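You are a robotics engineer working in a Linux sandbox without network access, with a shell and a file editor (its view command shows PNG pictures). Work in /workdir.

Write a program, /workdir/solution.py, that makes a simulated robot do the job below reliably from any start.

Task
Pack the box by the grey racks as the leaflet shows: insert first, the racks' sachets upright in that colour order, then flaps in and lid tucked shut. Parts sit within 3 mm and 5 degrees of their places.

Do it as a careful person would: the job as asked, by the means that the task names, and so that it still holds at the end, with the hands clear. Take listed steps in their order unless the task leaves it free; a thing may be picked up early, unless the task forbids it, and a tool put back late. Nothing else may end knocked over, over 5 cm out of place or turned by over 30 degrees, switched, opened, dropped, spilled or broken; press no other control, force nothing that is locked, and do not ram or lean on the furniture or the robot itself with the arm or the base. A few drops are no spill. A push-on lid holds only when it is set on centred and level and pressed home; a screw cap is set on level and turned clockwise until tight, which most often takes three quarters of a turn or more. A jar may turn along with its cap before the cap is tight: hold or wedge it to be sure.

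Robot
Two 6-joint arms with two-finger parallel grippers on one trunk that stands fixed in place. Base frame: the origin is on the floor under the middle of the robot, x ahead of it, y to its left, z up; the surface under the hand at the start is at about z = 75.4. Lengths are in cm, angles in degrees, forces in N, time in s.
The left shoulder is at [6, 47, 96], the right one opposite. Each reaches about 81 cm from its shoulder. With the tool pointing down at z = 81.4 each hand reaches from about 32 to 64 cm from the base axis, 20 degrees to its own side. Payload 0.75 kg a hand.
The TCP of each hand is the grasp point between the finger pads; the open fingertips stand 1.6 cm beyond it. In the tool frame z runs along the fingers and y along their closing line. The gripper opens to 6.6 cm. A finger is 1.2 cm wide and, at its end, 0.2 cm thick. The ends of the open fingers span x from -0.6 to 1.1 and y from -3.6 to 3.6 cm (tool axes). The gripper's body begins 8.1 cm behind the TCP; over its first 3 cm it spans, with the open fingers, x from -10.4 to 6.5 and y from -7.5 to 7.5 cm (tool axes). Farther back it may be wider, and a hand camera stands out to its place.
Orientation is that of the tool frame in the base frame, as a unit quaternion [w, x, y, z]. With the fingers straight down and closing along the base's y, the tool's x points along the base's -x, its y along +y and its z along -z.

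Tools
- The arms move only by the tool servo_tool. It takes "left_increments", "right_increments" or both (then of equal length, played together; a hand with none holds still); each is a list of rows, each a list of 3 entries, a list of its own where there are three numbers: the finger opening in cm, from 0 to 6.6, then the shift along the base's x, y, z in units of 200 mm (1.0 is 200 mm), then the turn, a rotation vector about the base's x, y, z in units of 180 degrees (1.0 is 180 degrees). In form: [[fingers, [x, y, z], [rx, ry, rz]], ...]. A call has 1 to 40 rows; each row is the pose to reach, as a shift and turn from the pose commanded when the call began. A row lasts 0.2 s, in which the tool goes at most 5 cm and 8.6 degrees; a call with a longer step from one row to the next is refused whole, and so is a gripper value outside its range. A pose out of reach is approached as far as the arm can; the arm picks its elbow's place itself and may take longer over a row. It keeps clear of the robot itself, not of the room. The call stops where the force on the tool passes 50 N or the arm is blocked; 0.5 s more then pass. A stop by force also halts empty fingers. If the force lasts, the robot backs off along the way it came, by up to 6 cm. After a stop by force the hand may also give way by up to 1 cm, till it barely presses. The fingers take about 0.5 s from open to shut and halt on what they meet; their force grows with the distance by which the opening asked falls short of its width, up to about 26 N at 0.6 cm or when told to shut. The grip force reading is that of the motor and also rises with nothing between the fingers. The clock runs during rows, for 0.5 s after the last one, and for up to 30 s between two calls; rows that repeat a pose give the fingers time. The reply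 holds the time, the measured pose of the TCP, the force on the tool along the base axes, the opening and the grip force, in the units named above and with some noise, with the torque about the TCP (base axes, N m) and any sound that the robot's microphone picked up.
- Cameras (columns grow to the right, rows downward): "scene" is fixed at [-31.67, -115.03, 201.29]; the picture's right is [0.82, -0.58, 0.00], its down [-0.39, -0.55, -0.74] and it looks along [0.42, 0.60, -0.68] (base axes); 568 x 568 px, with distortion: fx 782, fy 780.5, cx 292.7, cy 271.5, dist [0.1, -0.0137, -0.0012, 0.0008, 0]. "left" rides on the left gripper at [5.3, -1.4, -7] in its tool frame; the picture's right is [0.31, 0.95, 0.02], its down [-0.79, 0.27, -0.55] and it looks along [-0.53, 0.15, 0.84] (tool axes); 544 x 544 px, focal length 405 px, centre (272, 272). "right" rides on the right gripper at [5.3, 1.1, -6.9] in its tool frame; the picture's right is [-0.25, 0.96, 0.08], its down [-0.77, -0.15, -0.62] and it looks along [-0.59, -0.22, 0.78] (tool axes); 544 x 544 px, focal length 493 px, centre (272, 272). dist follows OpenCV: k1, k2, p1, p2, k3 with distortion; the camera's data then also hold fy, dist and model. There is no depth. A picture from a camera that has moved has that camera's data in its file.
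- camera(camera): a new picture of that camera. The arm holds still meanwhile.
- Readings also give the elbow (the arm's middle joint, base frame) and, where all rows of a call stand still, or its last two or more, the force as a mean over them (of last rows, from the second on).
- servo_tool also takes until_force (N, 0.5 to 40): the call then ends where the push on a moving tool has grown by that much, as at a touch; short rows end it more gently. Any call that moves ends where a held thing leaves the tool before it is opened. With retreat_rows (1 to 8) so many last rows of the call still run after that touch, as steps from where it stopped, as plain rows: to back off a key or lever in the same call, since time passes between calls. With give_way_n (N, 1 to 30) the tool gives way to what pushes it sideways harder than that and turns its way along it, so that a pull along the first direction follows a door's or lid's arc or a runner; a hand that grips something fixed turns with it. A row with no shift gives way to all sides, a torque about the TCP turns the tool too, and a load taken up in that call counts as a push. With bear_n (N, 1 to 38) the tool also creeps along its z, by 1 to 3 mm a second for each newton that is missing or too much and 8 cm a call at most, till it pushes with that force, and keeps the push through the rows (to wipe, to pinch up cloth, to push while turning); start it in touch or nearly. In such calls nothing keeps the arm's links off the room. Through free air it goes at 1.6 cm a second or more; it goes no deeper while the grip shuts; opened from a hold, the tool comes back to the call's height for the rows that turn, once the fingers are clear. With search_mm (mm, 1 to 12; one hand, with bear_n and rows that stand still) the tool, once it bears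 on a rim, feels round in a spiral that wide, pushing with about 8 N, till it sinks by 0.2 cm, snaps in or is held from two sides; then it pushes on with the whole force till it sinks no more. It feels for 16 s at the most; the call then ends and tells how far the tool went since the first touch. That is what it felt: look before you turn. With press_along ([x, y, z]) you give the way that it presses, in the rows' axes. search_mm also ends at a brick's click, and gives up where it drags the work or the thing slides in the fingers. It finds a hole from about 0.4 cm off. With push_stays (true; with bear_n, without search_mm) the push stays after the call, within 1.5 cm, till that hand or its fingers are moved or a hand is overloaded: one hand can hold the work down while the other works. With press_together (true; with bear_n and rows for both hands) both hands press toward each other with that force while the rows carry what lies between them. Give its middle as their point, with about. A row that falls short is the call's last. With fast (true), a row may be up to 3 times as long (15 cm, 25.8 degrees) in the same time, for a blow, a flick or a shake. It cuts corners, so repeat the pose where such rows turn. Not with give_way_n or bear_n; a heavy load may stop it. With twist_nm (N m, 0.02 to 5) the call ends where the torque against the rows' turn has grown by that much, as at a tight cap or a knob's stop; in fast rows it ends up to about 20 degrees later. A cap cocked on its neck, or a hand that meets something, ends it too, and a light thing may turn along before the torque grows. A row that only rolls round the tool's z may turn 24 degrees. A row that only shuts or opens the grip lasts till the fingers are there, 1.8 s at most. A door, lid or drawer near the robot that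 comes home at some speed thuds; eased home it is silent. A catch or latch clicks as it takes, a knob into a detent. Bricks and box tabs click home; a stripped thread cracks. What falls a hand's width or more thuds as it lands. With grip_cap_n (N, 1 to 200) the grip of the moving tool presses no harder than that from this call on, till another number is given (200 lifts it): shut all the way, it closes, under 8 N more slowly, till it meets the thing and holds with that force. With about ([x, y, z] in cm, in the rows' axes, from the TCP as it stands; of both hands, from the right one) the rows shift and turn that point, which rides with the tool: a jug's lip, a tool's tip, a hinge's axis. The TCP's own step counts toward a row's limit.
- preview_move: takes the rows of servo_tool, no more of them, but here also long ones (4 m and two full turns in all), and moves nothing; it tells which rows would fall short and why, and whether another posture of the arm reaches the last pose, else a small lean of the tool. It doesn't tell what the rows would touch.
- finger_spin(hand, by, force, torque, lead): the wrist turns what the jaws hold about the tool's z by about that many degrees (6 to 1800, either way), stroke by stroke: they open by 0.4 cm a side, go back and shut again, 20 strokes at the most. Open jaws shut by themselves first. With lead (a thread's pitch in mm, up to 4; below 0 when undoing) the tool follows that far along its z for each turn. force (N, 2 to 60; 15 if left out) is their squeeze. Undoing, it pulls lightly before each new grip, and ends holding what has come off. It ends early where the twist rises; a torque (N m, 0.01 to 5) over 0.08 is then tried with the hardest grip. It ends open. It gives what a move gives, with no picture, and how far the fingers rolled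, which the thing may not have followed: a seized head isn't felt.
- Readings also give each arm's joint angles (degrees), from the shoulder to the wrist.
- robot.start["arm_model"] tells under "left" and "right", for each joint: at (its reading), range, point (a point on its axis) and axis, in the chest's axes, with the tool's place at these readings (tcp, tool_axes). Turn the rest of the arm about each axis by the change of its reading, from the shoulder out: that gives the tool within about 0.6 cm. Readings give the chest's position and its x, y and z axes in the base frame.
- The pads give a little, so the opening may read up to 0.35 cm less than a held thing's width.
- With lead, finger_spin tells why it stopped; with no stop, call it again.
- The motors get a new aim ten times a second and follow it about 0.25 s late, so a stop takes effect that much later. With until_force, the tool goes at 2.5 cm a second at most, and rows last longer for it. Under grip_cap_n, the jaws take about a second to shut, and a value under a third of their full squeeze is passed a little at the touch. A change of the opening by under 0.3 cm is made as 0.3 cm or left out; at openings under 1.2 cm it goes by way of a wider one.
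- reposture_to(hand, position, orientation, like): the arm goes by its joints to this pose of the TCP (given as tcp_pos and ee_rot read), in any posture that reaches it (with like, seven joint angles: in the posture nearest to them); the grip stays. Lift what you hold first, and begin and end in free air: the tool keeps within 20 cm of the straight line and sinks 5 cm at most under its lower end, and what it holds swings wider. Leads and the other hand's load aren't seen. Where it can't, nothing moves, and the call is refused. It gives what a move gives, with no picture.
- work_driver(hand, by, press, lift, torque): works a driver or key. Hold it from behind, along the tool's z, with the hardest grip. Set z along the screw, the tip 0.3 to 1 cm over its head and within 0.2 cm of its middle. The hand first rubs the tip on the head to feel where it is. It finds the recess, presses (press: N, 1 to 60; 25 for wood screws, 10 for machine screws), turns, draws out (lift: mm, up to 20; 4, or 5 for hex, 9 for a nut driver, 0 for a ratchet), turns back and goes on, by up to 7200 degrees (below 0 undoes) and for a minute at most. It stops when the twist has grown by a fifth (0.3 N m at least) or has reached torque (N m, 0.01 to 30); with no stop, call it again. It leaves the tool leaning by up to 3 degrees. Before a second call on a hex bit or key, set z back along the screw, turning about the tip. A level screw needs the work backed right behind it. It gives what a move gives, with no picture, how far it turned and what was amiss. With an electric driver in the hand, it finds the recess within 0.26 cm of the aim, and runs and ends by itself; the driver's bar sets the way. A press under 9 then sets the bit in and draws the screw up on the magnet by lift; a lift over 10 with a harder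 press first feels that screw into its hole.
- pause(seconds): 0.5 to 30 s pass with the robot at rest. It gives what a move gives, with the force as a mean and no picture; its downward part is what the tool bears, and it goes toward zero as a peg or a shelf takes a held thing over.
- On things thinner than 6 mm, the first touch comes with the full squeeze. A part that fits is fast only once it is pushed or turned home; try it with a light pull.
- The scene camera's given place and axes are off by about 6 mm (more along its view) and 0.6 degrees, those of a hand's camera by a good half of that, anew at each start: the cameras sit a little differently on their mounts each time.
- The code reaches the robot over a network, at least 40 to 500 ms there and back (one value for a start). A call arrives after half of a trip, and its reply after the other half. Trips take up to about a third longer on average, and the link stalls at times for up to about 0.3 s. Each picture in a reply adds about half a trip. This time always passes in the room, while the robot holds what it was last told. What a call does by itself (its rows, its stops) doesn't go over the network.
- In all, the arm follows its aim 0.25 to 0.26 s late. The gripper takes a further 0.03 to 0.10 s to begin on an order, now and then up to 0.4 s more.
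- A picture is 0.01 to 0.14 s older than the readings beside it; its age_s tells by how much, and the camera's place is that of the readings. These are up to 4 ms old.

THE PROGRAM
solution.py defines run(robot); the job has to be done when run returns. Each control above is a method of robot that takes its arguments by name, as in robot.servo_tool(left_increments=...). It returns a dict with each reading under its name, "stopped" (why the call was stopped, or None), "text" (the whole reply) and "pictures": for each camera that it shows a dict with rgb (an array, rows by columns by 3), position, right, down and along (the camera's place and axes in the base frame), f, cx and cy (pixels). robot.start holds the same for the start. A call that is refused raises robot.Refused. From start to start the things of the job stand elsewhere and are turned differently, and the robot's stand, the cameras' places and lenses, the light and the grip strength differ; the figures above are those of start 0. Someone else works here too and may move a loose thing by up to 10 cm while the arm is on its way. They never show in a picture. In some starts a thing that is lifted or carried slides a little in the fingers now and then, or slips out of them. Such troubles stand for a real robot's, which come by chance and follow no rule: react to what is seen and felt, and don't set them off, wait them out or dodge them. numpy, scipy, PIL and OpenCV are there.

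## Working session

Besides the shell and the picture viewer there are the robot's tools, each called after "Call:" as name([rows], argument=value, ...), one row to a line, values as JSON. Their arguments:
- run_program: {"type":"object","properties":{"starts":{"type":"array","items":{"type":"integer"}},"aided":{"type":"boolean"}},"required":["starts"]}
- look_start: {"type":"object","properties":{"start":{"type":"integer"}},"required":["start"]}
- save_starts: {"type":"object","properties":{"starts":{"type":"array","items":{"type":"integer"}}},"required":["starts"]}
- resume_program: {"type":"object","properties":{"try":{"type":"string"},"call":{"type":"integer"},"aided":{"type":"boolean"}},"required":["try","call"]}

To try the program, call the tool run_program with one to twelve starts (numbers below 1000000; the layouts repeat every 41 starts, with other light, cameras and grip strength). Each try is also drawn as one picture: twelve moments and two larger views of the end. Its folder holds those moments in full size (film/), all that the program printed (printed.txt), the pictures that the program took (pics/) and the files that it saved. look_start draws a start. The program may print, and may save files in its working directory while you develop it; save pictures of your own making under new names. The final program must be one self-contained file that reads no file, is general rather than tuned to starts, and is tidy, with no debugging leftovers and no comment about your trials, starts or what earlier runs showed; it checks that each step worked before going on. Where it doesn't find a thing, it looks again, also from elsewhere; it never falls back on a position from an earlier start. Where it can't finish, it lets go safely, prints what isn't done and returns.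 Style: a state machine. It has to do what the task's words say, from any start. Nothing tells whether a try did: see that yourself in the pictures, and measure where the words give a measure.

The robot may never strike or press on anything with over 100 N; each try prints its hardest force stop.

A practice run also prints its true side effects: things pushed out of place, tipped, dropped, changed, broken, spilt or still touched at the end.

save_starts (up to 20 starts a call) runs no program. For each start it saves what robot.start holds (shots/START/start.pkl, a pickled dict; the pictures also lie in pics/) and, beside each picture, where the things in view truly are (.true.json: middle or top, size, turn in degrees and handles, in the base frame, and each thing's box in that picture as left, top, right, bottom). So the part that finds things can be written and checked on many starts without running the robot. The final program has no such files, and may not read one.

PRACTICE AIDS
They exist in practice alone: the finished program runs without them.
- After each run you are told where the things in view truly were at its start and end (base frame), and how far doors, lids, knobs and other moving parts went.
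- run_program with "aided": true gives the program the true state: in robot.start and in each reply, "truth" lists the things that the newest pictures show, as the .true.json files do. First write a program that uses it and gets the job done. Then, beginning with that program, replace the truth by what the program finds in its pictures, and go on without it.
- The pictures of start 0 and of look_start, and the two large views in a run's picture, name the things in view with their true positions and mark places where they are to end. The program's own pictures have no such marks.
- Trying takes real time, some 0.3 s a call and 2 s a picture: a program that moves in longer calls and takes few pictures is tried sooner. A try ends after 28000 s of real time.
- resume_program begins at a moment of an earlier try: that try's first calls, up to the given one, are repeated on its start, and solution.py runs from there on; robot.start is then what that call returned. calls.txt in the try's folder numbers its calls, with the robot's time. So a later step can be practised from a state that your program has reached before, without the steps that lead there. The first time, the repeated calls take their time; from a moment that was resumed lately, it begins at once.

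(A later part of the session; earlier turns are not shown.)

Call:
run_program(starts=[229,230,231,232,233,234,235,236,237,238,239,240], aided=true)

```text
start 229: the program ran to its end; ended at 862 s after 531 calls; force stops 0; side effects: none; picture: runs/062_start229/film.png
truly, at the start (base frame, cm): variety box middle [45.7, -2.2, 79.0], turned -59.0 degrees; slotted insert middle [47.4, 19.9, 77.1], turned -94.0 degrees; orange sachet middle [33.6, 21.2, 79.5]; orange sachet middle [35.5, -21.6, 79.5]; lemon sachet middle [36.1, -30.7, 79.5]; lemon sachet middle [35.9, 15.5, 79.5]; apple sachet middle [36.0, 12.3, 79.5]; apple sachet middle [33.0, 24.2, 79.5]; berry sachet middle [34.9, 18.4, 79.5]; berry sachet middle [35.3, -18.5, 79.5]; grape sachet middle [35.9, -27.7, 79.5]; grape sachet middle [35.0, -24.7, 79.5]; variety box left dust flap middle [42.1, 4.3, 83.4], turned to 118.0 degrees (shut 0.0, open 150.0); variety box tuck flap middle [53.5, 2.6, 92.4], turned to 62.0 degrees (shut 10.0, open 80.0); sachet rack middle [34.9, 18.4, 77.2], turned -72.0 degrees; variety box lid middle [51.9, 1.6, 87.0], turned to 115.0 degrees (shut 0.0, open 115.0)
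truly, at the end (base frame, cm): variety box middle [37.8, -2.9, 79.0], turned -88.0 degrees; slotted insert middle [37.8, -3.0, 77.3], turned -88.0 degrees; orange sachet middle [37.5, 2.6, 79.0]; orange sachet middle [37.5, 1.3, 79.0]; lemon sachet middle [37.7, -1.1, 79.0]; lemon sachet middle [37.6, 0.0, 79.0]; apple sachet middle [38.0, -3.8, 79.0]; apple sachet middle [37.9, -2.5, 79.0]; berry sachet middle [38.0, -4.9, 79.0]; berry sachet middle [38.0, -6.2, 79.0]; grape sachet middle [38.2, -8.5, 79.0]; grape sachet middle [38.0, -7.3, 79.0]; sachet rack middle [34.9, 18.4, 77.2], turned -72.0 degrees; leaflet middle [50.4, -35.0, 90.5], turned -92.0 degrees; sachet rack middle [35.7, -24.6, 77.2], turned -86.0 degrees; variety box left dust flap middle [37.8, 2.7, 82.3], turned to 0.9 degrees (shut 0.0, open 150.0)
truly, parts that move: variety box left dust flap turns from 0 (shut) to 150 (open) degrees: 118 at the start, -0 to 118 on the way, 0.9 at the end; variety box tuck flap turns from 10 (shut) to 80 (open) degrees: 62 at the start, -12 to 80 on the way, 10 at the end; variety box lid turns from 0 (shut) to 115 (open) degrees: 115 at the start, -0 to 115.3 on the way, -0 at the end; variety box right dust flap turns from 0 (shut) to 150 (open) degrees: 118 at the start, -0 to 118 on the way, 0.9 at the end
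check_lid: the lid can't be made out
The box is packed and shut.

start 230: the program ran to its end; ended at 773 s after 470 calls; force stops 0; side effects: none; picture: runs/062_start230/film.png
truly, at the start (base frame, cm): variety box middle [40.2, 0.7, 79.0], turned -93.0 degrees; slotted insert middle [50.6, 18.2, 77.1], turned -110.0 degrees; orange sachet middle [37.3, -18.9, 79.5]; orange sachet middle [33.7, 15.9, 79.5]; lemon sachet middle [38.1, -24.9, 79.5]; lemon sachet middle [33.1, 18.9, 79.5]; apple sachet middle [34.4, 13.0, 79.5]; apple sachet middle [31.7, 24.8, 79.5]; berry sachet middle [37.2, -15.8, 79.5]; berry sachet middle [37.2, -12.8, 79.5]; grape sachet middle [37.3, -21.9, 79.5]; grape sachet middle [32.4, 21.9, 79.5]; variety box right dust flap middle [40.0, -6.6, 83.3], turned to 118.0 degrees (shut 0.0, open 150.0); variety box tuck flap middle [49.3, 0.2, 92.3], turned to 62.0 degrees (shut 10.0, open 80.0); variety box lid middle [47.4, 0.3, 87.0], turned to 115.0 degrees (shut 0.0, open 115.0); variety box left dust flap middle [40.9, 8.1, 83.3], turned to 118.0 degrees (shut 0.0, open 150.0)
truly, at the end (base frame, cm): variety box middle [36.6, 0.0, 79.0], turned -91.0 degrees; slotted insert middle [36.6, -0.1, 77.3], turned -91.0 degrees; orange sachet middle [36.9, 4.3, 79.0]; orange sachet middle [36.9, 5.6, 79.0]; lemon sachet middle [36.7, 1.8, 79.0]; lemon sachet middle [36.8, 3.1, 79.0]; apple sachet middle [36.7, -0.8, 79.0]; apple sachet middle [36.6, 0.5, 79.0]; berry sachet middle [36.6, -3.1, 79.0]; berry sachet middle [36.7, -2.0, 79.0]; grape sachet middle [36.5, -5.6, 79.0]; grape sachet middle [36.6, -4.4, 79.0]; sachet rack middle [33.1, 18.9, 77.2], turned -77.0 degrees; sachet rack middle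 [37.3, -18.9, 77.2], turned -89.0 degrees; variety box left dust flap middle [36.9, 5.6, 82.2], turned to 0.9 degrees (shut 0.0, open 150.0); variety box right dust flap middle [36.7, -5.6, 82.2], turned to 0.9 degrees (shut 0.0, open 150.0)
truly, parts that move: variety box right dust flap turns from 0 (shut) to 150 (open) degrees: 118 at the start, -0 to 118 on the way, 0.9 at the end; variety box tuck flap turns from 10 (shut) to 80 (open) degrees: 62 at the start, 4.3 to 67.7 on the way, 10 at the end; variety box lid turns from 0 (shut) to 115 (open) degrees: 115 at the start, -0 to 115.6 on the way, -0 at the end; variety box left dust flap turns from 0 (shut) to 150 (open) degrees: 118 at the start, -0 to 125.6 on the way, 0.9 at the end
The box is packed and shut.

start 231: the program ran to its end; ended at 876 s after 476 calls; force stops 0; side effects: none; picture: runs/062_start231/film.png
truly, at the start (base frame, cm): variety box middle [46.4, -2.2, 77.9], turned -77.0 degrees; slotted insert middle [59.5, 19.7, 76.0], turned -6.0 degrees; orange sachet middle [44.0, 13.1, 78.4]; orange sachet middle [45.6, 22.3, 78.4]; lemon sachet middle [45.7, 15.9, 78.4]; lemon sachet middle [39.9, -20.1, 78.4]; apple sachet middle [43.5, 10.1, 78.4]; apple sachet middle [39.2, -26.2, 78.4]; berry sachet middle [41.0, -17.1, 78.4]; berry sachet middle [39.6, -23.2, 78.4]; grape sachet middle [41.4, -14.0, 78.4]; grape sachet middle [45.0, 19.3, 78.4]; variety box right dust flap middle [48.4, -9.5, 82.4], turned to 118.0 degrees (shut 0.0, open 150.0); variety box tuck flap middle [55.5, 0.0, 91.6], turned to 62.0 degrees (shut 10.0, open 80.0); variety box left dust flap middle [45.0, 5.3, 82.4], turned to 118.0 degrees (shut 0.0, open 150.0); variety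 box lid middle [53.6, -0.5, 86.1], turned to 115.0 degrees (shut 0.0, open 115.0)
truly, at the end (base frame, cm): variety box middle [42.0, -0.4, 77.9], turned -89.0 degrees; slotted insert middle [42.1, -0.4, 76.2], turned 91.0 degrees; orange sachet middle [42.0, 4.1, 78.0]; orange sachet middle [42.0, 5.4, 78.0]; lemon sachet middle [42.0, 2.7, 77.9]; lemon sachet middle [42.3, 1.6, 78.0]; apple sachet middle [42.2, 0.3, 78.0]; apple sachet middle [42.1, -1.1, 78.0]; berry sachet middle [42.2, -2.4, 77.9]; berry sachet middle [42.3, -3.5, 77.9]; grape sachet middle [42.2, -6.1, 78.0]; grape sachet middle [42.3, -4.8, 78.0]; sachet rack middle [39.9, -20.1, 76.1], turned -97.0 degrees; variety box left dust flap middle [42.2, 5.4, 81.2], turned to 0.9 degrees (shut 0.0, open 150.0); sachet rack middle [44.5, 16.2, 76.1], turned -100.0 degrees; variety box right dust flap middle [42.4, -6.1, 81.2], turned to 0.9 degrees (shut 0.0, open 150.0)
truly, parts that move: variety box right dust flap turns from 0 (shut) to 150 (open) degrees: 118 at the start, -0 to 131.1 on the way, 0.9 at the end; variety box tuck flap turns from 10 (shut) to 80 (open) degrees: 62 at the start, -0.8 to 71.5 on the way, 10 at the end; variety box left dust flap turns from 0 (shut) to 150 (open) degrees: 118 at the start, -0 to 127.4 on the way, 0.9 at the end; variety box lid turns from 0 (shut) to 115 (open) degrees: 115 at the start, -0 to 115.4 on the way, -0 at the end
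The box is packed and shut.

start 232: the program ran to its end; ended at 997 s after 519 calls; force stops 0; side effects: none; picture: runs/062_start232/film.png
truly, at the start (base frame, cm): variety box middle [44.1, -2.4, 77.4], turned -90.0 degrees; slotted insert middle [51.6, 14.0, 75.5], turned 91.0 degrees; orange sachet middle [35.3, -23.4, 77.9]; orange sachet middle [37.1, 12.3, 77.9]; lemon sachet middle [39.4, 18.3, 77.9]; lemon sachet middle [35.4, -26.6, 77.9]; apple sachet middle [35.5, -29.7, 77.9]; apple sachet middle [35.2, -20.3, 77.9]; berry sachet middle [38.4, 15.3, 77.9]; berry sachet middle [35.5, -32.8, 77.9]; grape sachet middle [41.0, 24.5, 77.9]; grape sachet middle [38.7, 21.6, 77.9]; leaflet middle [52.1, -33.0, 88.6], turned -92.0 degrees; variety box left dust flap middle [44.3, 5.3, 81.9], turned to 118.0 degrees (shut 0.0, open 150.0); variety box tuck flap middle [53.5, -2.3, 91.2], turned to 62.0 degrees (shut 10.0, open 80.0); variety box lid middle [51.6, -2.3, 85.7], turned to 115.0 degrees (shut 0.0, open 115.0)
truly, at the end (base frame, cm): variety box middle [36.6, -1.4, 77.4], turned -89.0 degrees; slotted insert middle [36.8, -1.4, 75.7], turned 91.0 degrees; orange sachet middle [36.7, 3.2, 77.5]; orange sachet middle [36.7, 4.5, 77.5]; lemon sachet middle [36.7, 1.7, 77.5]; lemon sachet middle [36.7, 0.4, 77.5]; apple sachet middle [36.7, -2.0, 77.5]; apple sachet middle [36.8, -0.9, 77.5]; berry sachet middle [36.8, -3.5, 77.5]; berry sachet middle [36.8, -4.5, 77.5]; grape sachet middle [37.0, -5.8, 77.5]; grape sachet middle [36.9, -7.1, 77.5]; sachet rack middle [34.9, -26.6, 75.6], turned -87.0 degrees; sachet rack middle [38.8, 18.4, 75.6], turned -98.0 degrees; leaflet middle [52.1, -33.0, 88.6],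 turned -92.0 degrees; variety box left dust flap middle [36.8, 4.4, 80.8], turned to 0.9 degrees (shut 0.0, open 150.0)
truly, parts that move: variety box left dust flap turns from 0 (shut) to 150 (open) degrees: 118 at the start, -0 to 120.4 on the way, 0.9 at the end; variety box tuck flap turns from 10 (shut) to 80 (open) degrees: 62 at the start, 3.6 to 72.8 on the way, 10 at the end; variety box lid turns from 0 (shut) to 115 (open) degrees: 115 at the start, -0 to 115.7 on the way, -0 at the end; variety box right dust flap turns from 0 (shut) to 150 (open) degrees: 118 at the start, -0 to 118 on the way, 0.9 at the end
The box is packed and shut.

start 233: the program ran to its end; ended at 915 s after 448 calls; force stops 0; side effects: none; picture: runs/062_start233/film.png
truly, at the start (base frame, cm): variety box middle [41.8, 5.6, 78.2], turned -46.0 degrees; slotted insert middle [48.6, 22.8, 76.3], turned -88.0 degrees; orange sachet middle [37.5, 20.1, 78.7]; orange sachet middle [31.7, -11.8, 78.7]; lemon sachet middle [36.5, 29.0, 78.7]; lemon sachet middle [31.6, -20.8, 78.7]; apple sachet middle [37.2, 23.1, 78.7]; apple sachet middle [37.7, 26.1, 78.7]; berry sachet middle [36.2, 32.0, 78.7]; berry sachet middle [31.6, -14.8, 78.7]; grape sachet middle [31.6, -23.8, 78.7]; grape sachet middle [31.6, -17.8, 78.7]; leaflet middle [45.1, -26.0, 89.4], turned -95.0 degrees; sachet rack middle [31.3, -17.9, 76.4], turned -90.0 degrees; variety box tuck flap middle [48.3, 11.9, 91.4], turned to 62.0 degrees (shut 10.0, open 80.0); variety box right dust flap middle [47.1, 0.5, 82.5], turned to 118.0 degrees (shut 0.0, open 150.0)
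truly, at the end (base frame, cm): variety box middle [36.2, 4.0, 78.2], turned -80.0 degrees; slotted insert middle [36.1, 3.9, 76.5], turned -80.0 degrees; orange sachet middle [35.3, 9.4, 78.2]; orange sachet middle [35.5, 8.1, 78.2]; lemon sachet middle [35.6, 6.9, 78.2]; lemon sachet middle [35.9, 5.6, 78.2]; apple sachet middle [36.4, 3.3, 78.2]; apple sachet middle [36.1, 4.6, 78.2]; berry sachet middle [36.7, 1.9, 78.2]; berry sachet middle [36.7, 0.8, 78.2]; grape sachet middle [37.1, -1.4, 78.2]; grape sachet middle [36.9, -0.3, 78.2]; leaflet middle [45.1, -26.0, 89.4], turned -95.0 degrees; sachet rack middle [31.3, -17.9, 76.4], turned -90.0 degrees; sachet rack middle [36.9, 26.0, 76.4], turned -83.0 degrees; variety box left dust flap middle [35.4, 9.7, 82.0], turned to 33.0 degrees (shut 0.0, open 150.0)
truly, parts that move: variety box tuck flap turns from 10 (shut) to 80 (open) degrees: 62 at the start, 62 to 62 on the way, 62 at the end; variety box right dust flap turns from 0 (shut) to 150 (open) degrees: 118 at the start, -0 to 127.7 on the way, 35.4 at the end; variety box left dust flap turns from 0 (shut) to 150 (open) degrees: 118 at the start, -0 to 150 on the way, 33 at the end; variety box lid turns from 0 (shut) to 115 (open) degrees: 115 at the start, 115 to 134 on the way, 133.5 at the end
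The box is packed and shut.

start 234: the program ran to its end; ended at 799 s after 481 calls; force stops 0; side effects: none; picture: runs/062_start234/film.png
truly, at the start (base frame, cm): variety box middle [42.9, 1.5, 77.8], turned -122.0 degrees; slotted insert middle [49.8, 22.4, 75.8], turned -98.0 degrees; orange sachet middle [29.3, -9.4, 78.3]; orange sachet middle [37.8, 28.0, 78.3]; lemon sachet middle [28.3, -21.8, 78.3]; lemon sachet middle [38.3, 31.1, 78.3]; apple sachet middle [37.6, 21.7, 78.3]; apple sachet middle [37.9, 24.8, 78.3]; berry sachet middle [39.3, 34.1, 78.3]; berry sachet middle [28.5, -18.7, 78.3]; grape sachet middle [29.0, -12.5, 78.3]; grape sachet middle [28.8, -15.6, 78.3]; variety box tuck flap middle [50.8, -3.5, 91.5], turned to 62.0 degrees (shut 10.0, open 80.0); variety box right dust flap middle [39.1, -5.1, 82.2], turned to 118.0 degrees (shut 0.0, open 150.0); variety box lid middle [49.2, -2.5, 86.0], turned to 115.0 degrees (shut 0.0, open 115.0); sachet rack middle [28.8, -15.6, 75.9], turned -95.0 degrees
truly, at the end (base frame, cm): variety box middle [37.2, 1.4, 77.8], turned -79.0 degrees; slotted insert middle [37.2, 1.3, 76.0], turned -79.0 degrees; orange sachet middle [36.3, 5.6, 77.8]; orange sachet middle [36.0, 6.8, 77.8]; lemon sachet middle [36.9, 3.1, 77.8]; lemon sachet middle [36.6, 4.4, 77.8]; apple sachet middle [37.4, 0.6, 77.8]; apple sachet middle [37.3, 1.8, 77.8]; berry sachet middle [37.5, -0.6, 77.8]; berry sachet middle [38.0, -1.8, 77.8]; grape sachet middle [38.0, -2.9, 77.8]; grape sachet middle [38.4, -4.2, 77.8]; leaflet middle [48.1, -30.4, 89.3], turned -96.0 degrees; sachet rack middle [28.8, -15.6, 75.9], turned -95.0 degrees; sachet rack middle [38.1, 27.9, 75.9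], turned -94.0 degrees; variety box right dust flap middle [38.6, -4.2, 81.1], turned to 0.9 degrees (shut 0.0, open 150.0)
truly, parts that move: variety box tuck flap turns from 10 (shut) to 80 (open) degrees: 62 at the start, -3.2 to 66.1 on the way, 10 at the end; variety box right dust flap turns from 0 (shut) to 150 (open) degrees: 118 at the start, -0 to 118 on the way, 0.9 at the end; variety box lid turns from 0 (shut) to 115 (open) degrees: 115 at the start, -0 to 115.4 on the way, -0 at the end; variety box left dust flap turns from 0 (shut) to 150 (open) degrees: 118 at the start, -0 to 118 on the way, 0.9 at the end
take_insert: the insert isn't under the hand
The box is packed and shut.

start 235: the program ran to its end; ended at 348 s after 193 calls; force stops 0; side effects: none; picture: runs/062_start235/film.png
truly, at the start (base frame, cm): variety box middle [48.3, -3.4, 78.2], turned -77.0 degrees; slotted insert middle [50.6, 16.9, 76.2], turned 106.0 degrees; orange sachet middle [38.4, 12.9, 78.7]; orange sachet middle [35.0, 18.2, 78.7]; lemon sachet middle [42.5, -19.8, 78.7]; lemon sachet middle [42.4, -22.9, 78.7]; apple sachet middle [37.2, 15.8, 78.7]; apple sachet middle [40.5, 10.3, 78.7]; berry sachet middle [36.3, 22.3, 78.7]; berry sachet middle [43.0, -29.2, 78.7]; grape sachet middle [42.3, -16.6, 78.7]; grape sachet middle [42.8, -26.1, 78.7]; variety box right dust flap middle [50.3, -10.8, 82.7], turned to 118.0 degrees (shut 0.0, open 150.0); sachet rack middle [42.6, -22.9, 76.3], turned -87.0 degrees; variety box tuck flap middle [57.5, -1.3, 92.0], turned to 62.0 degrees (shut 10.0, open 80.0); variety box left dust flap middle [46.9, 4.1, 82.7], turned to 118.0 degrees (shut 0.0, open 150.0)
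truly, at the end (base frame, cm): variety box middle [39.4, -2.8, 78.2], turned -91.0 degrees; slotted insert middle [57.2, 19.2, 76.2], turned -140.0 degrees; orange sachet middle [38.4, 12.9, 78.7]; orange sachet middle [35.0, 18.2, 78.7]; lemon sachet middle [42.5, -19.8, 78.7]; lemon sachet middle [42.4, -22.9, 78.7]; apple sachet middle [37.2, 15.8, 78.7]; apple sachet middle [40.3, 10.3, 78.7]; berry sachet middle [36.3, 22.3, 78.7]; berry sachet middle [43.0, -29.2, 78.7]; grape sachet middle [42.3, -16.6, 78.7]; grape sachet middle [42.8, -26.1, 78.7]; sachet rack middle [37.2, 15.8, 76.3], turned -67.0 degrees; variety box left dust flap middle [39.8, 4.9, 82.7], turned to 117.9 degrees (shut 0.0, open 150.0); variety box right dust flap middle [39.6, -10.4, 82.7], turned to 118.0 degrees (shut 0.0, open 150.0); sachet rack middle [42.6, -22.9, 76.3], turned -87.0 degrees
truly, parts that move: variety box right dust flap turns from 0 (shut) to 150 (open) degrees: 118 at the start, 118 to 118 on the way, 118 at the end; variety box tuck flap turns from 10 (shut) to 80 (open) degrees: 62 at the start, 62 to 62 on the way, 62 at the end; variety box left dust flap turns from 0 (shut) to 150 (open) degrees: 118 at the start, 117.9 to 118 on the way, 117.9 at the end; variety box lid turns from 0 (shut) to 115 (open) degrees: 115 at the start, 115 to 115.8 on the way, 115.8 at the end
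set_insert: the left hand was stopped: stopped in row 11 (left hand): the held thing left the tool; the commanded pose is now the measured one
seek_insert: the insert can't be found
seek_insert: the insert can't be found
seek_insert: the insert can't be found
seek_insert: the insert can't be found
seek_insert: the insert can't be found
Not done: the insert isn't in the box; 10 of 10 sachets aren't packed; the lid isn't tucked shut.

start 236: the program ran to its end; ended at 784 s after 475 calls; force stops 0; side effects: none; picture: runs/062_start236/film.png
truly, at the start (base frame, cm): variety box middle [38.4, 3.7, 77.7], turned -109.0 degrees; slotted insert middle [50.4, 20.6, 75.7], turned -94.0 degrees; orange sachet middle [32.3, -21.8, 78.2]; orange sachet middle [38.0, 28.2, 78.2]; lemon sachet middle [37.3, 15.4, 78.2]; lemon sachet middle [33.0, -12.3, 78.2]; apple sachet middle [32.2, -25.0, 78.2]; apple sachet middle [32.4, -15.4, 78.2]; berry sachet middle [37.6, 25.0, 78.2]; berry sachet middle [36.5, 18.7, 78.2]; grape sachet middle [37.3, 21.8, 78.2]; grape sachet middle [32.4, -18.6, 78.2]; variety box left dust flap middle [41.2, 10.9, 82.3], turned to 118.0 degrees (shut 0.0, open 150.0); variety box tuck flap middle [47.4, 0.5, 91.8], turned to 62.0 degrees (shut 10.0, open 80.0); variety box lid middle [45.6, 1.2, 86.1], turned to 115.0 degrees (shut 0.0, open 115.0); sachet rack middle [37.3, 21.8, 75.8], turned -96.0 degrees
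truly, at the end (base frame, cm): variety box middle [35.7, 0.4, 77.7], turned -89.0 degrees; slotted insert middle [35.6, 0.3, 75.9], turned -89.0 degrees; orange sachet middle [35.5, 4.7, 77.8]; orange sachet middle [35.4, 6.1, 77.8]; lemon sachet middle [35.6, 3.4, 77.8]; lemon sachet middle [35.5, 2.1, 77.8]; apple sachet middle [35.7, -0.5, 77.8]; apple sachet middle [35.7, 0.8, 77.8]; berry sachet middle [35.7, -1.8, 77.8]; berry sachet middle [35.7, -3.2, 77.8]; grape sachet middle [35.8, -4.2, 77.8]; grape sachet middle [35.8, -5.7, 77.8]; sachet rack middle [32.4, -18.6, 75.8], turned -91.0 degrees; sachet rack middle [37.3, 21.8, 75.8], turned -96.0 degrees; leaflet middle [51.7, -32.0, 89.3], turned -105.0 degrees; variety box right dust flap middle [36.1, -5.5, 81.1], turned to 0.9 degrees (shut 0.0, open 150.0)
truly, parts that move: variety box left dust flap turns from 0 (shut) to 150 (open) degrees: 118 at the start, -0 to 118 on the way, 0.9 at the end; variety box tuck flap turns from 10 (shut) to 80 (open) degrees: 62 at the start, -6.6 to 68.2 on the way, 9.9 at the end; variety box lid turns from 0 (shut) to 115 (open) degrees: 115 at the start, -0 to 115.4 on the way, -0 at the end; variety box right dust flap turns from 0 (shut) to 150 (open) degrees: 118 at the start, -0 to 118 on the way, 0.9 at the end
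The box is packed and shut.

start 237: the program ran to its end; ended at 870 s after 459 calls; force stops 0; side effects: none; picture: runs/062_start237/film.png
truly, at the start (base frame, cm): variety box middle [44.8, -1.9, 77.6], turned -106.0 degrees; slotted insert middle [54.0, 25.2, 75.7], turned -75.0 degrees; orange sachet middle [39.9, 18.7, 78.1]; orange sachet middle [48.0, -19.8, 78.1]; lemon sachet middle [49.1, -25.9, 78.1]; lemon sachet middle [39.1, 28.0, 78.1]; apple sachet middle [39.6, 21.8, 78.1]; apple sachet middle [47.5, -16.8, 78.1]; berry sachet middle [38.2, 31.0, 78.1]; berry sachet middle [46.9, -13.7, 78.1]; grape sachet middle [39.4, 24.9, 78.1]; grape sachet middle [48.5, -22.9, 78.1]; variety box left dust flap middle [47.1, 5.3, 82.0], turned to 118.0 degrees (shut 0.0, open 150.0); variety box tuck flap middle [53.8, -4.4, 91.3], turned to 62.0 degrees (shut 10.0, open 80.0); variety box lid middle [52.0, -3.9, 85.8], turned to 115.0 degrees (shut 0.0, open 115.0); variety box right dust flap middle [43.1, -9.3, 82.0], turned to 118.0 degrees (shut 0.0, open 150.0)
truly, at the end (base frame, cm): variety box middle [41.6, 0.6, 77.6], turned -89.0 degrees; slotted insert middle [41.6, 0.5, 75.9], turned -90.0 degrees; orange sachet middle [41.7, 6.1, 77.6]; orange sachet middle [47.7, -19.8, 78.1]; lemon sachet middle [41.6, 2.4, 77.7]; lemon sachet middle [41.6, 3.6, 77.6]; apple sachet middle [41.7, 1.1, 77.7]; apple sachet middle [41.7, 0.1, 77.6]; berry sachet middle [41.8, -1.5, 77.6]; berry sachet middle [41.8, -2.6, 77.7]; grape sachet middle [41.8, -3.8, 77.6]; grape sachet middle [41.8, -5.2, 77.7]; sachet rack middle [39.4, 24.9, 75.8], turned -85.0 degrees; variety box right dust flap middle [42.0, -5.2, 80.9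], turned to 0.9 degrees (shut 0.0, open 150.0); sachet rack middle [48.0, -19.8, 75.8], turned -80.0 degrees; variety box left dust flap middle [41.8, 6.3, 80.9], turned to 0.9 degrees (shut 0.0, open 150.0)
truly, parts that move: variety box left dust flap turns from 0 (shut) to 150 (open) degrees: 118 at the start, -0 to 118 on the way, 0.9 at the end; variety box tuck flap turns from 10 (shut) to 80 (open) degrees: 62 at the start, -6.2 to 69.3 on the way, 10 at the end; variety box lid turns from 0 (shut) to 115 (open) degrees: 115 at the start, -0 to 115.4 on the way, -0 at the end; variety box right dust flap turns from 0 (shut) to 150 (open) degrees: 118 at the start, -0 to 118 on the way, 0.9 at the end
take_sachet: the right hand was stopped: stopped in row 4 (right hand): the held thing left the tool; the commanded pose is now the measured one
The box is packed and shut.

start 238: the program ran to its end; ended at 841 s after 513 calls; force stops 0; side effects: none; picture: runs/062_start238/film.png
truly, at the start (base frame, cm): variety box middle [49.7, 11.3, 78.7], turned -78.0 degrees; slotted insert middle [53.8, 31.4, 76.8], turned -86.0 degrees; orange sachet middle [38.2, 34.2, 79.2]; orange sachet middle [38.5, -12.3, 79.2]; lemon sachet middle [38.9, 28.2, 79.2]; lemon sachet middle [38.0, -18.4, 79.2]; apple sachet middle [38.5, 37.3, 79.2]; apple sachet middle [38.9, -6.2, 79.2]; berry sachet middle [38.6, 31.2, 79.2]; berry sachet middle [39.7, -9.3, 79.2]; grape sachet middle [40.2, 25.3, 79.2]; grape sachet middle [38.2, -15.3, 79.2]; sachet rack middle [38.5, -12.3, 76.9], turned -94.0 degrees; variety box left dust flap middle [48.4, 18.7, 83.1], turned to 118.0 degrees (shut 0.0, open 150.0); leaflet middle [57.0, -19.8, 91.3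], turned -90.0 degrees; variety box right dust flap middle [51.4, 4.1, 83.1], turned to 118.0 degrees (shut 0.0, open 150.0)
truly, at the end (base frame, cm): variety box middle [41.1, 7.0, 78.7], turned -71.0 degrees; slotted insert middle [41.2, 7.0, 77.0], turned -71.0 degrees; orange sachet middle [39.3, 12.5, 78.8]; orange sachet middle [39.9, 11.3, 78.8]; lemon sachet middle [40.1, 10.1, 78.8]; lemon sachet middle [40.5, 8.8, 78.8]; apple sachet middle [41.0, 7.8, 78.8]; apple sachet middle [41.3, 6.4, 78.8]; berry sachet middle [41.8, 5.3, 78.8]; berry sachet middle [42.2, 3.8, 78.8]; grape sachet middle [42.6, 2.9, 78.8]; grape sachet middle [43.0, 1.6, 78.8]; sachet rack middle [38.6, 31.2, 76.9], turned -83.0 degrees; sachet rack middle [38.5, -12.3, 76.9], turned -94.0 degrees; leaflet middle [57.0, -19.8, 91.3], turned -90.0 degrees; variety box right dust flap middle [43.2, 1.8, 82.0], turned to 0.9 degrees (shut 0.0, open 150.0)
truly, parts that move: variety box left dust flap turns from 0 (shut) to 150 (open) degrees: 118 at the start, -0 to 122.3 on the way, 0.9 at the end; variety box right dust flap turns from 0 (shut) to 150 (open) degrees: 118 at the start, -0 to 118 on the way, 0.9 at the end; variety box tuck flap turns from 10 (shut) to 80 (open) degrees: 62 at the start, -3.9 to 69.9 on the way, 10 at the end; variety box lid turns from 0 (shut) to 115 (open) degrees: 115 at the start, -0 to 115.3 on the way, -0 at the end
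The box is packed and shut.

start 239: the program ran to its end; ended at 577 s after 287 calls; force stops 0; side effects: none; picture: runs/062_start239/film.png
truly, at the start (base frame, cm): variety box middle [43.5, -2.7, 78.8], turned -86.0 degrees; slotted insert middle [47.8, 19.9, 76.9], turned -78.0 degrees; orange sachet middle [31.9, -20.9, 79.3]; orange sachet middle [31.6, -14.9, 79.3]; lemon sachet middle [31.4, 8.0, 79.3]; lemon sachet middle [31.2, 11.0, 79.3]; apple sachet middle [31.0, 14.0, 79.3]; apple sachet middle [32.0, -23.9, 79.3]; berry sachet middle [30.9, 17.0, 79.3]; berry sachet middle [32.3, -17.9, 79.3]; grape sachet middle [31.5, 5.0, 79.3]; grape sachet middle [32.4, -11.9, 79.3]; variety box left dust flap middle [43.2, 4.6, 83.1], turned to 118.0 degrees (shut 0.0, open 150.0); variety box tuck flap middle [52.4, -2.1, 92.1], turned to 62.0 degrees (shut 10.0, open 80.0); variety box lid middle [50.6, -2.2, 86.7], turned to 115.0 degrees (shut 0.0, open 115.0); leaflet middle [50.2, -34.5, 91.0], turned -87.0 degrees
truly, at the end (base frame, cm): variety box middle [43.5, 1.3, 78.8], turned -86.0 degrees; slotted insert middle [43.4, 1.3, 77.1], turned -86.0 degrees; orange sachet middle [43.2, 5.7, 78.9]; orange sachet middle [43.0, 6.9, 78.9]; lemon sachet middle [43.3, 3.1, 78.9]; lemon sachet middle [43.3, 4.3, 78.9]; apple sachet middle [31.0, 14.0, 79.3]; apple sachet middle [32.0, -23.9, 79.3]; berry sachet middle [30.9, 17.0, 79.3]; berry sachet middle [32.3, -17.9, 79.3]; grape sachet middle [31.5, 5.0, 79.3]; grape sachet middle [32.4, -11.9, 79.3]; variety box left dust flap middle [43.2, 8.8, 83.0], turned to 128.0 degrees (shut 0.0, open 150.0); variety box lid middle [50.7, 1.8, 86.7], turned to 115.7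 degrees (shut 0.0, open 115.0); variety box right dust flap middle [44.2, -6.0, 83.1], turned to 118.0 degrees (shut 0.0, open 150.0); sachet rack middle [31.2, 11.0, 77.0], turned -87.0 degrees
truly, parts that move: variety box left dust flap turns from 0 (shut) to 150 (open) degrees: 118 at the start, 118 to 128 on the way, 128 at the end; variety box tuck flap turns from 10 (shut) to 80 (open) degrees: 62 at the start, 62 to 62 on the way, 62 at the end; variety box lid turns from 0 (shut) to 115 (open) degrees: 115 at the start, 115 to 115.7 on the way, 115.7 at the end; variety box right dust flap turns from 0 (shut) to 150 (open) degrees: 118 at the start, 118 to 118 on the way, 118 at the end
check_sachet: the box can't be seen
check_sachet: the box can't be seen
check_sachet: the box can't be seen
check_sachet: the box can't be seen
check_sachet: the box can't be seen
check_sachet: the box can't be seen
check_sachet: the box can't be seen
Not done: 7 of 10 sachets aren't packed; the lid isn't tucked shut.

start 240: the program ran to its end; ended at 873 s after 469 calls; force stops 0; side effects: none; picture: runs/062_start240/film.png
truly, at the start (base frame, cm): variety box middle [48.0, -4.0, 78.0], turned -79.0 degrees; slotted insert middle [55.3, 14.5, 76.1], turned -78.0 degrees; orange sachet middle [39.8, -19.6, 78.5]; orange sachet middle [42.3, 17.8, 78.5]; lemon sachet middle [37.6, -25.5, 78.5]; lemon sachet middle [36.5, -28.5, 78.5]; apple sachet middle [39.2, 15.5, 78.5]; apple sachet middle [35.4, -31.4, 78.5]; berry sachet middle [37.7, -22.3, 78.5]; berry sachet middle [41.3, 11.7, 78.5]; grape sachet middle [39.7, 8.8, 78.5]; grape sachet middle [43.1, 20.8, 78.5]; variety box tuck flap middle [57.1, -2.2, 91.7], turned to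 62.0 degrees (shut 10.0, open 80.0); variety box left dust flap middle [46.8, 3.5, 82.5], turned to 118.0 degrees (shut 0.0, open 150.0); sachet rack middle [41.4, 14.8, 76.2], turned -106.0 degrees; variety box right dust flap middle [49.7, -11.4, 82.5], turned to 118.0 degrees (shut 0.0, open 150.0)
truly, at the end (base frame, cm): variety box middle [38.6, -1.7, 78.0], turned -88.0 degrees; slotted insert middle [38.5, -1.6, 76.3], turned -89.0 degrees; orange sachet middle [38.3, 2.8, 78.1]; orange sachet middle [38.3, 3.9, 78.1]; lemon sachet middle [38.5, 1.4, 78.1]; lemon sachet middle [38.4, 0.1, 78.1]; apple sachet middle [38.5, -1.0, 78.1]; apple sachet middle [38.6, -2.4, 78.1]; berry sachet middle [38.5, -4.7, 78.1]; berry sachet middle [38.6, -3.6, 78.1]; grape sachet middle [38.7, -7.2, 78.1]; grape sachet middle [38.5, -6.0, 78.1]; sachet rack middle [37.3, -25.4, 76.2], turned -109.0 degrees; variety box left dust flap middle [38.7, 4.0, 81.4], turned to 0.9 degrees (shut 0.0, open 150.0); leaflet middle [52.4, -38.1, 88.7], turned -104.0 degrees; sachet rack middle [41.4, 14.8, 76.2], turned -106.0 degrees
truly, parts that move: variety box tuck flap turns from 10 (shut) to 80 (open) degrees: 62 at the start, -4.5 to 64.5 on the way, 10 at the end; variety box left dust flap turns from 0 (shut) to 150 (open) degrees: 118 at the start, -0 to 122.8 on the way, 0.9 at the end; variety box right dust flap turns from 0 (shut) to 150 (open) degrees: 118 at the start, -0 to 123.2 on the way, 0.9 at the end; variety box lid turns from 0 (shut) to 115 (open) degrees: 115 at the start, -0 to 115.3 on the way, -0 at the end
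The box is packed and shut.
```

```bash
cd /workdir && mkdir -p out/src_062 && cp src/*.py out/src_062/ && for d in runs/062_*; do cp out/sol_062.py $d/solution.py; done; ls runs | tail -14; python3 dev/judge.py 062; wc -l src/*.py
```

```text
061_start227
061_start228
062_start229
062_start230
062_start231
062_start232
062_start233
062_start234
062_start235
062_start236
062_start237
062_start238
062_start239
062_start240
229 OK  max x 0.20 y -0.28 r 0.32 ang [ 1  1  0 10] place_box:12 check_lid:5 tuck_lid:2 recover:1
230 OK  max x 0.22 y -0.18 r 0.23 ang [ 1  1  0 10] place_box:12
231 BAD max x 0.33 y -0.09 r 0.36 ang [ 1  1  0 10] place_box:12
232 BAD max x 0.32 y -0.17 r 0.35 ang [ 1  1  0 10] place_box:12 check_lid:5 tuck_lid:3
233 BAD max x 0.13 y -0.31 r 0.33 ang [ 33  35 134  62] place_box:12 TIGHT:1
234 OK  max x 0.17 y -0.26 r 0.32 ang [ 1  1  0 10] place_box:14 take_insert:3 recover:1
235 BAD max x -4.77 y -20.55 r 20.95 ang [118 118 116  62] place_box:7 recover:6 check_insert:5 seek_insert:5 STOPPED:1
236 BAD max x -0.20 y -0.32 r 0.34 ang [ 1  1  0 10] place_box:12
237 BAD max x 5.74 y -14.76 r 15.84 ang [ 1  1  0 10] place_box:13 recover:1 STOPPED:1
238 OK  max x 0.27 y -0.26 r 0.30 ang [ 1  1  0 10] place_box:12 set_sachet:11 retake_sachet:1
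239 BAD max x -13.23 y -18.79 r 22.99 ang [128 118 116  62] place_box:11 recover:7 RELIFT:1
240 OK  max x -0.25 y 0.25 r 0.32 ang [ 1  1  0 10] place_box:12 RELIFT:1
mean [ 0.05 -0.07  0.05] std [0.12 0.13 0.05]
    98 src/10_geom.py
   169 src/20_shapes.py
   333 src/30_vision.py
   348 src/40_arms.py
   225 src/50_plan.py
   313 src/60_scene.py
   692 src/70_job.py
  2178 total
```

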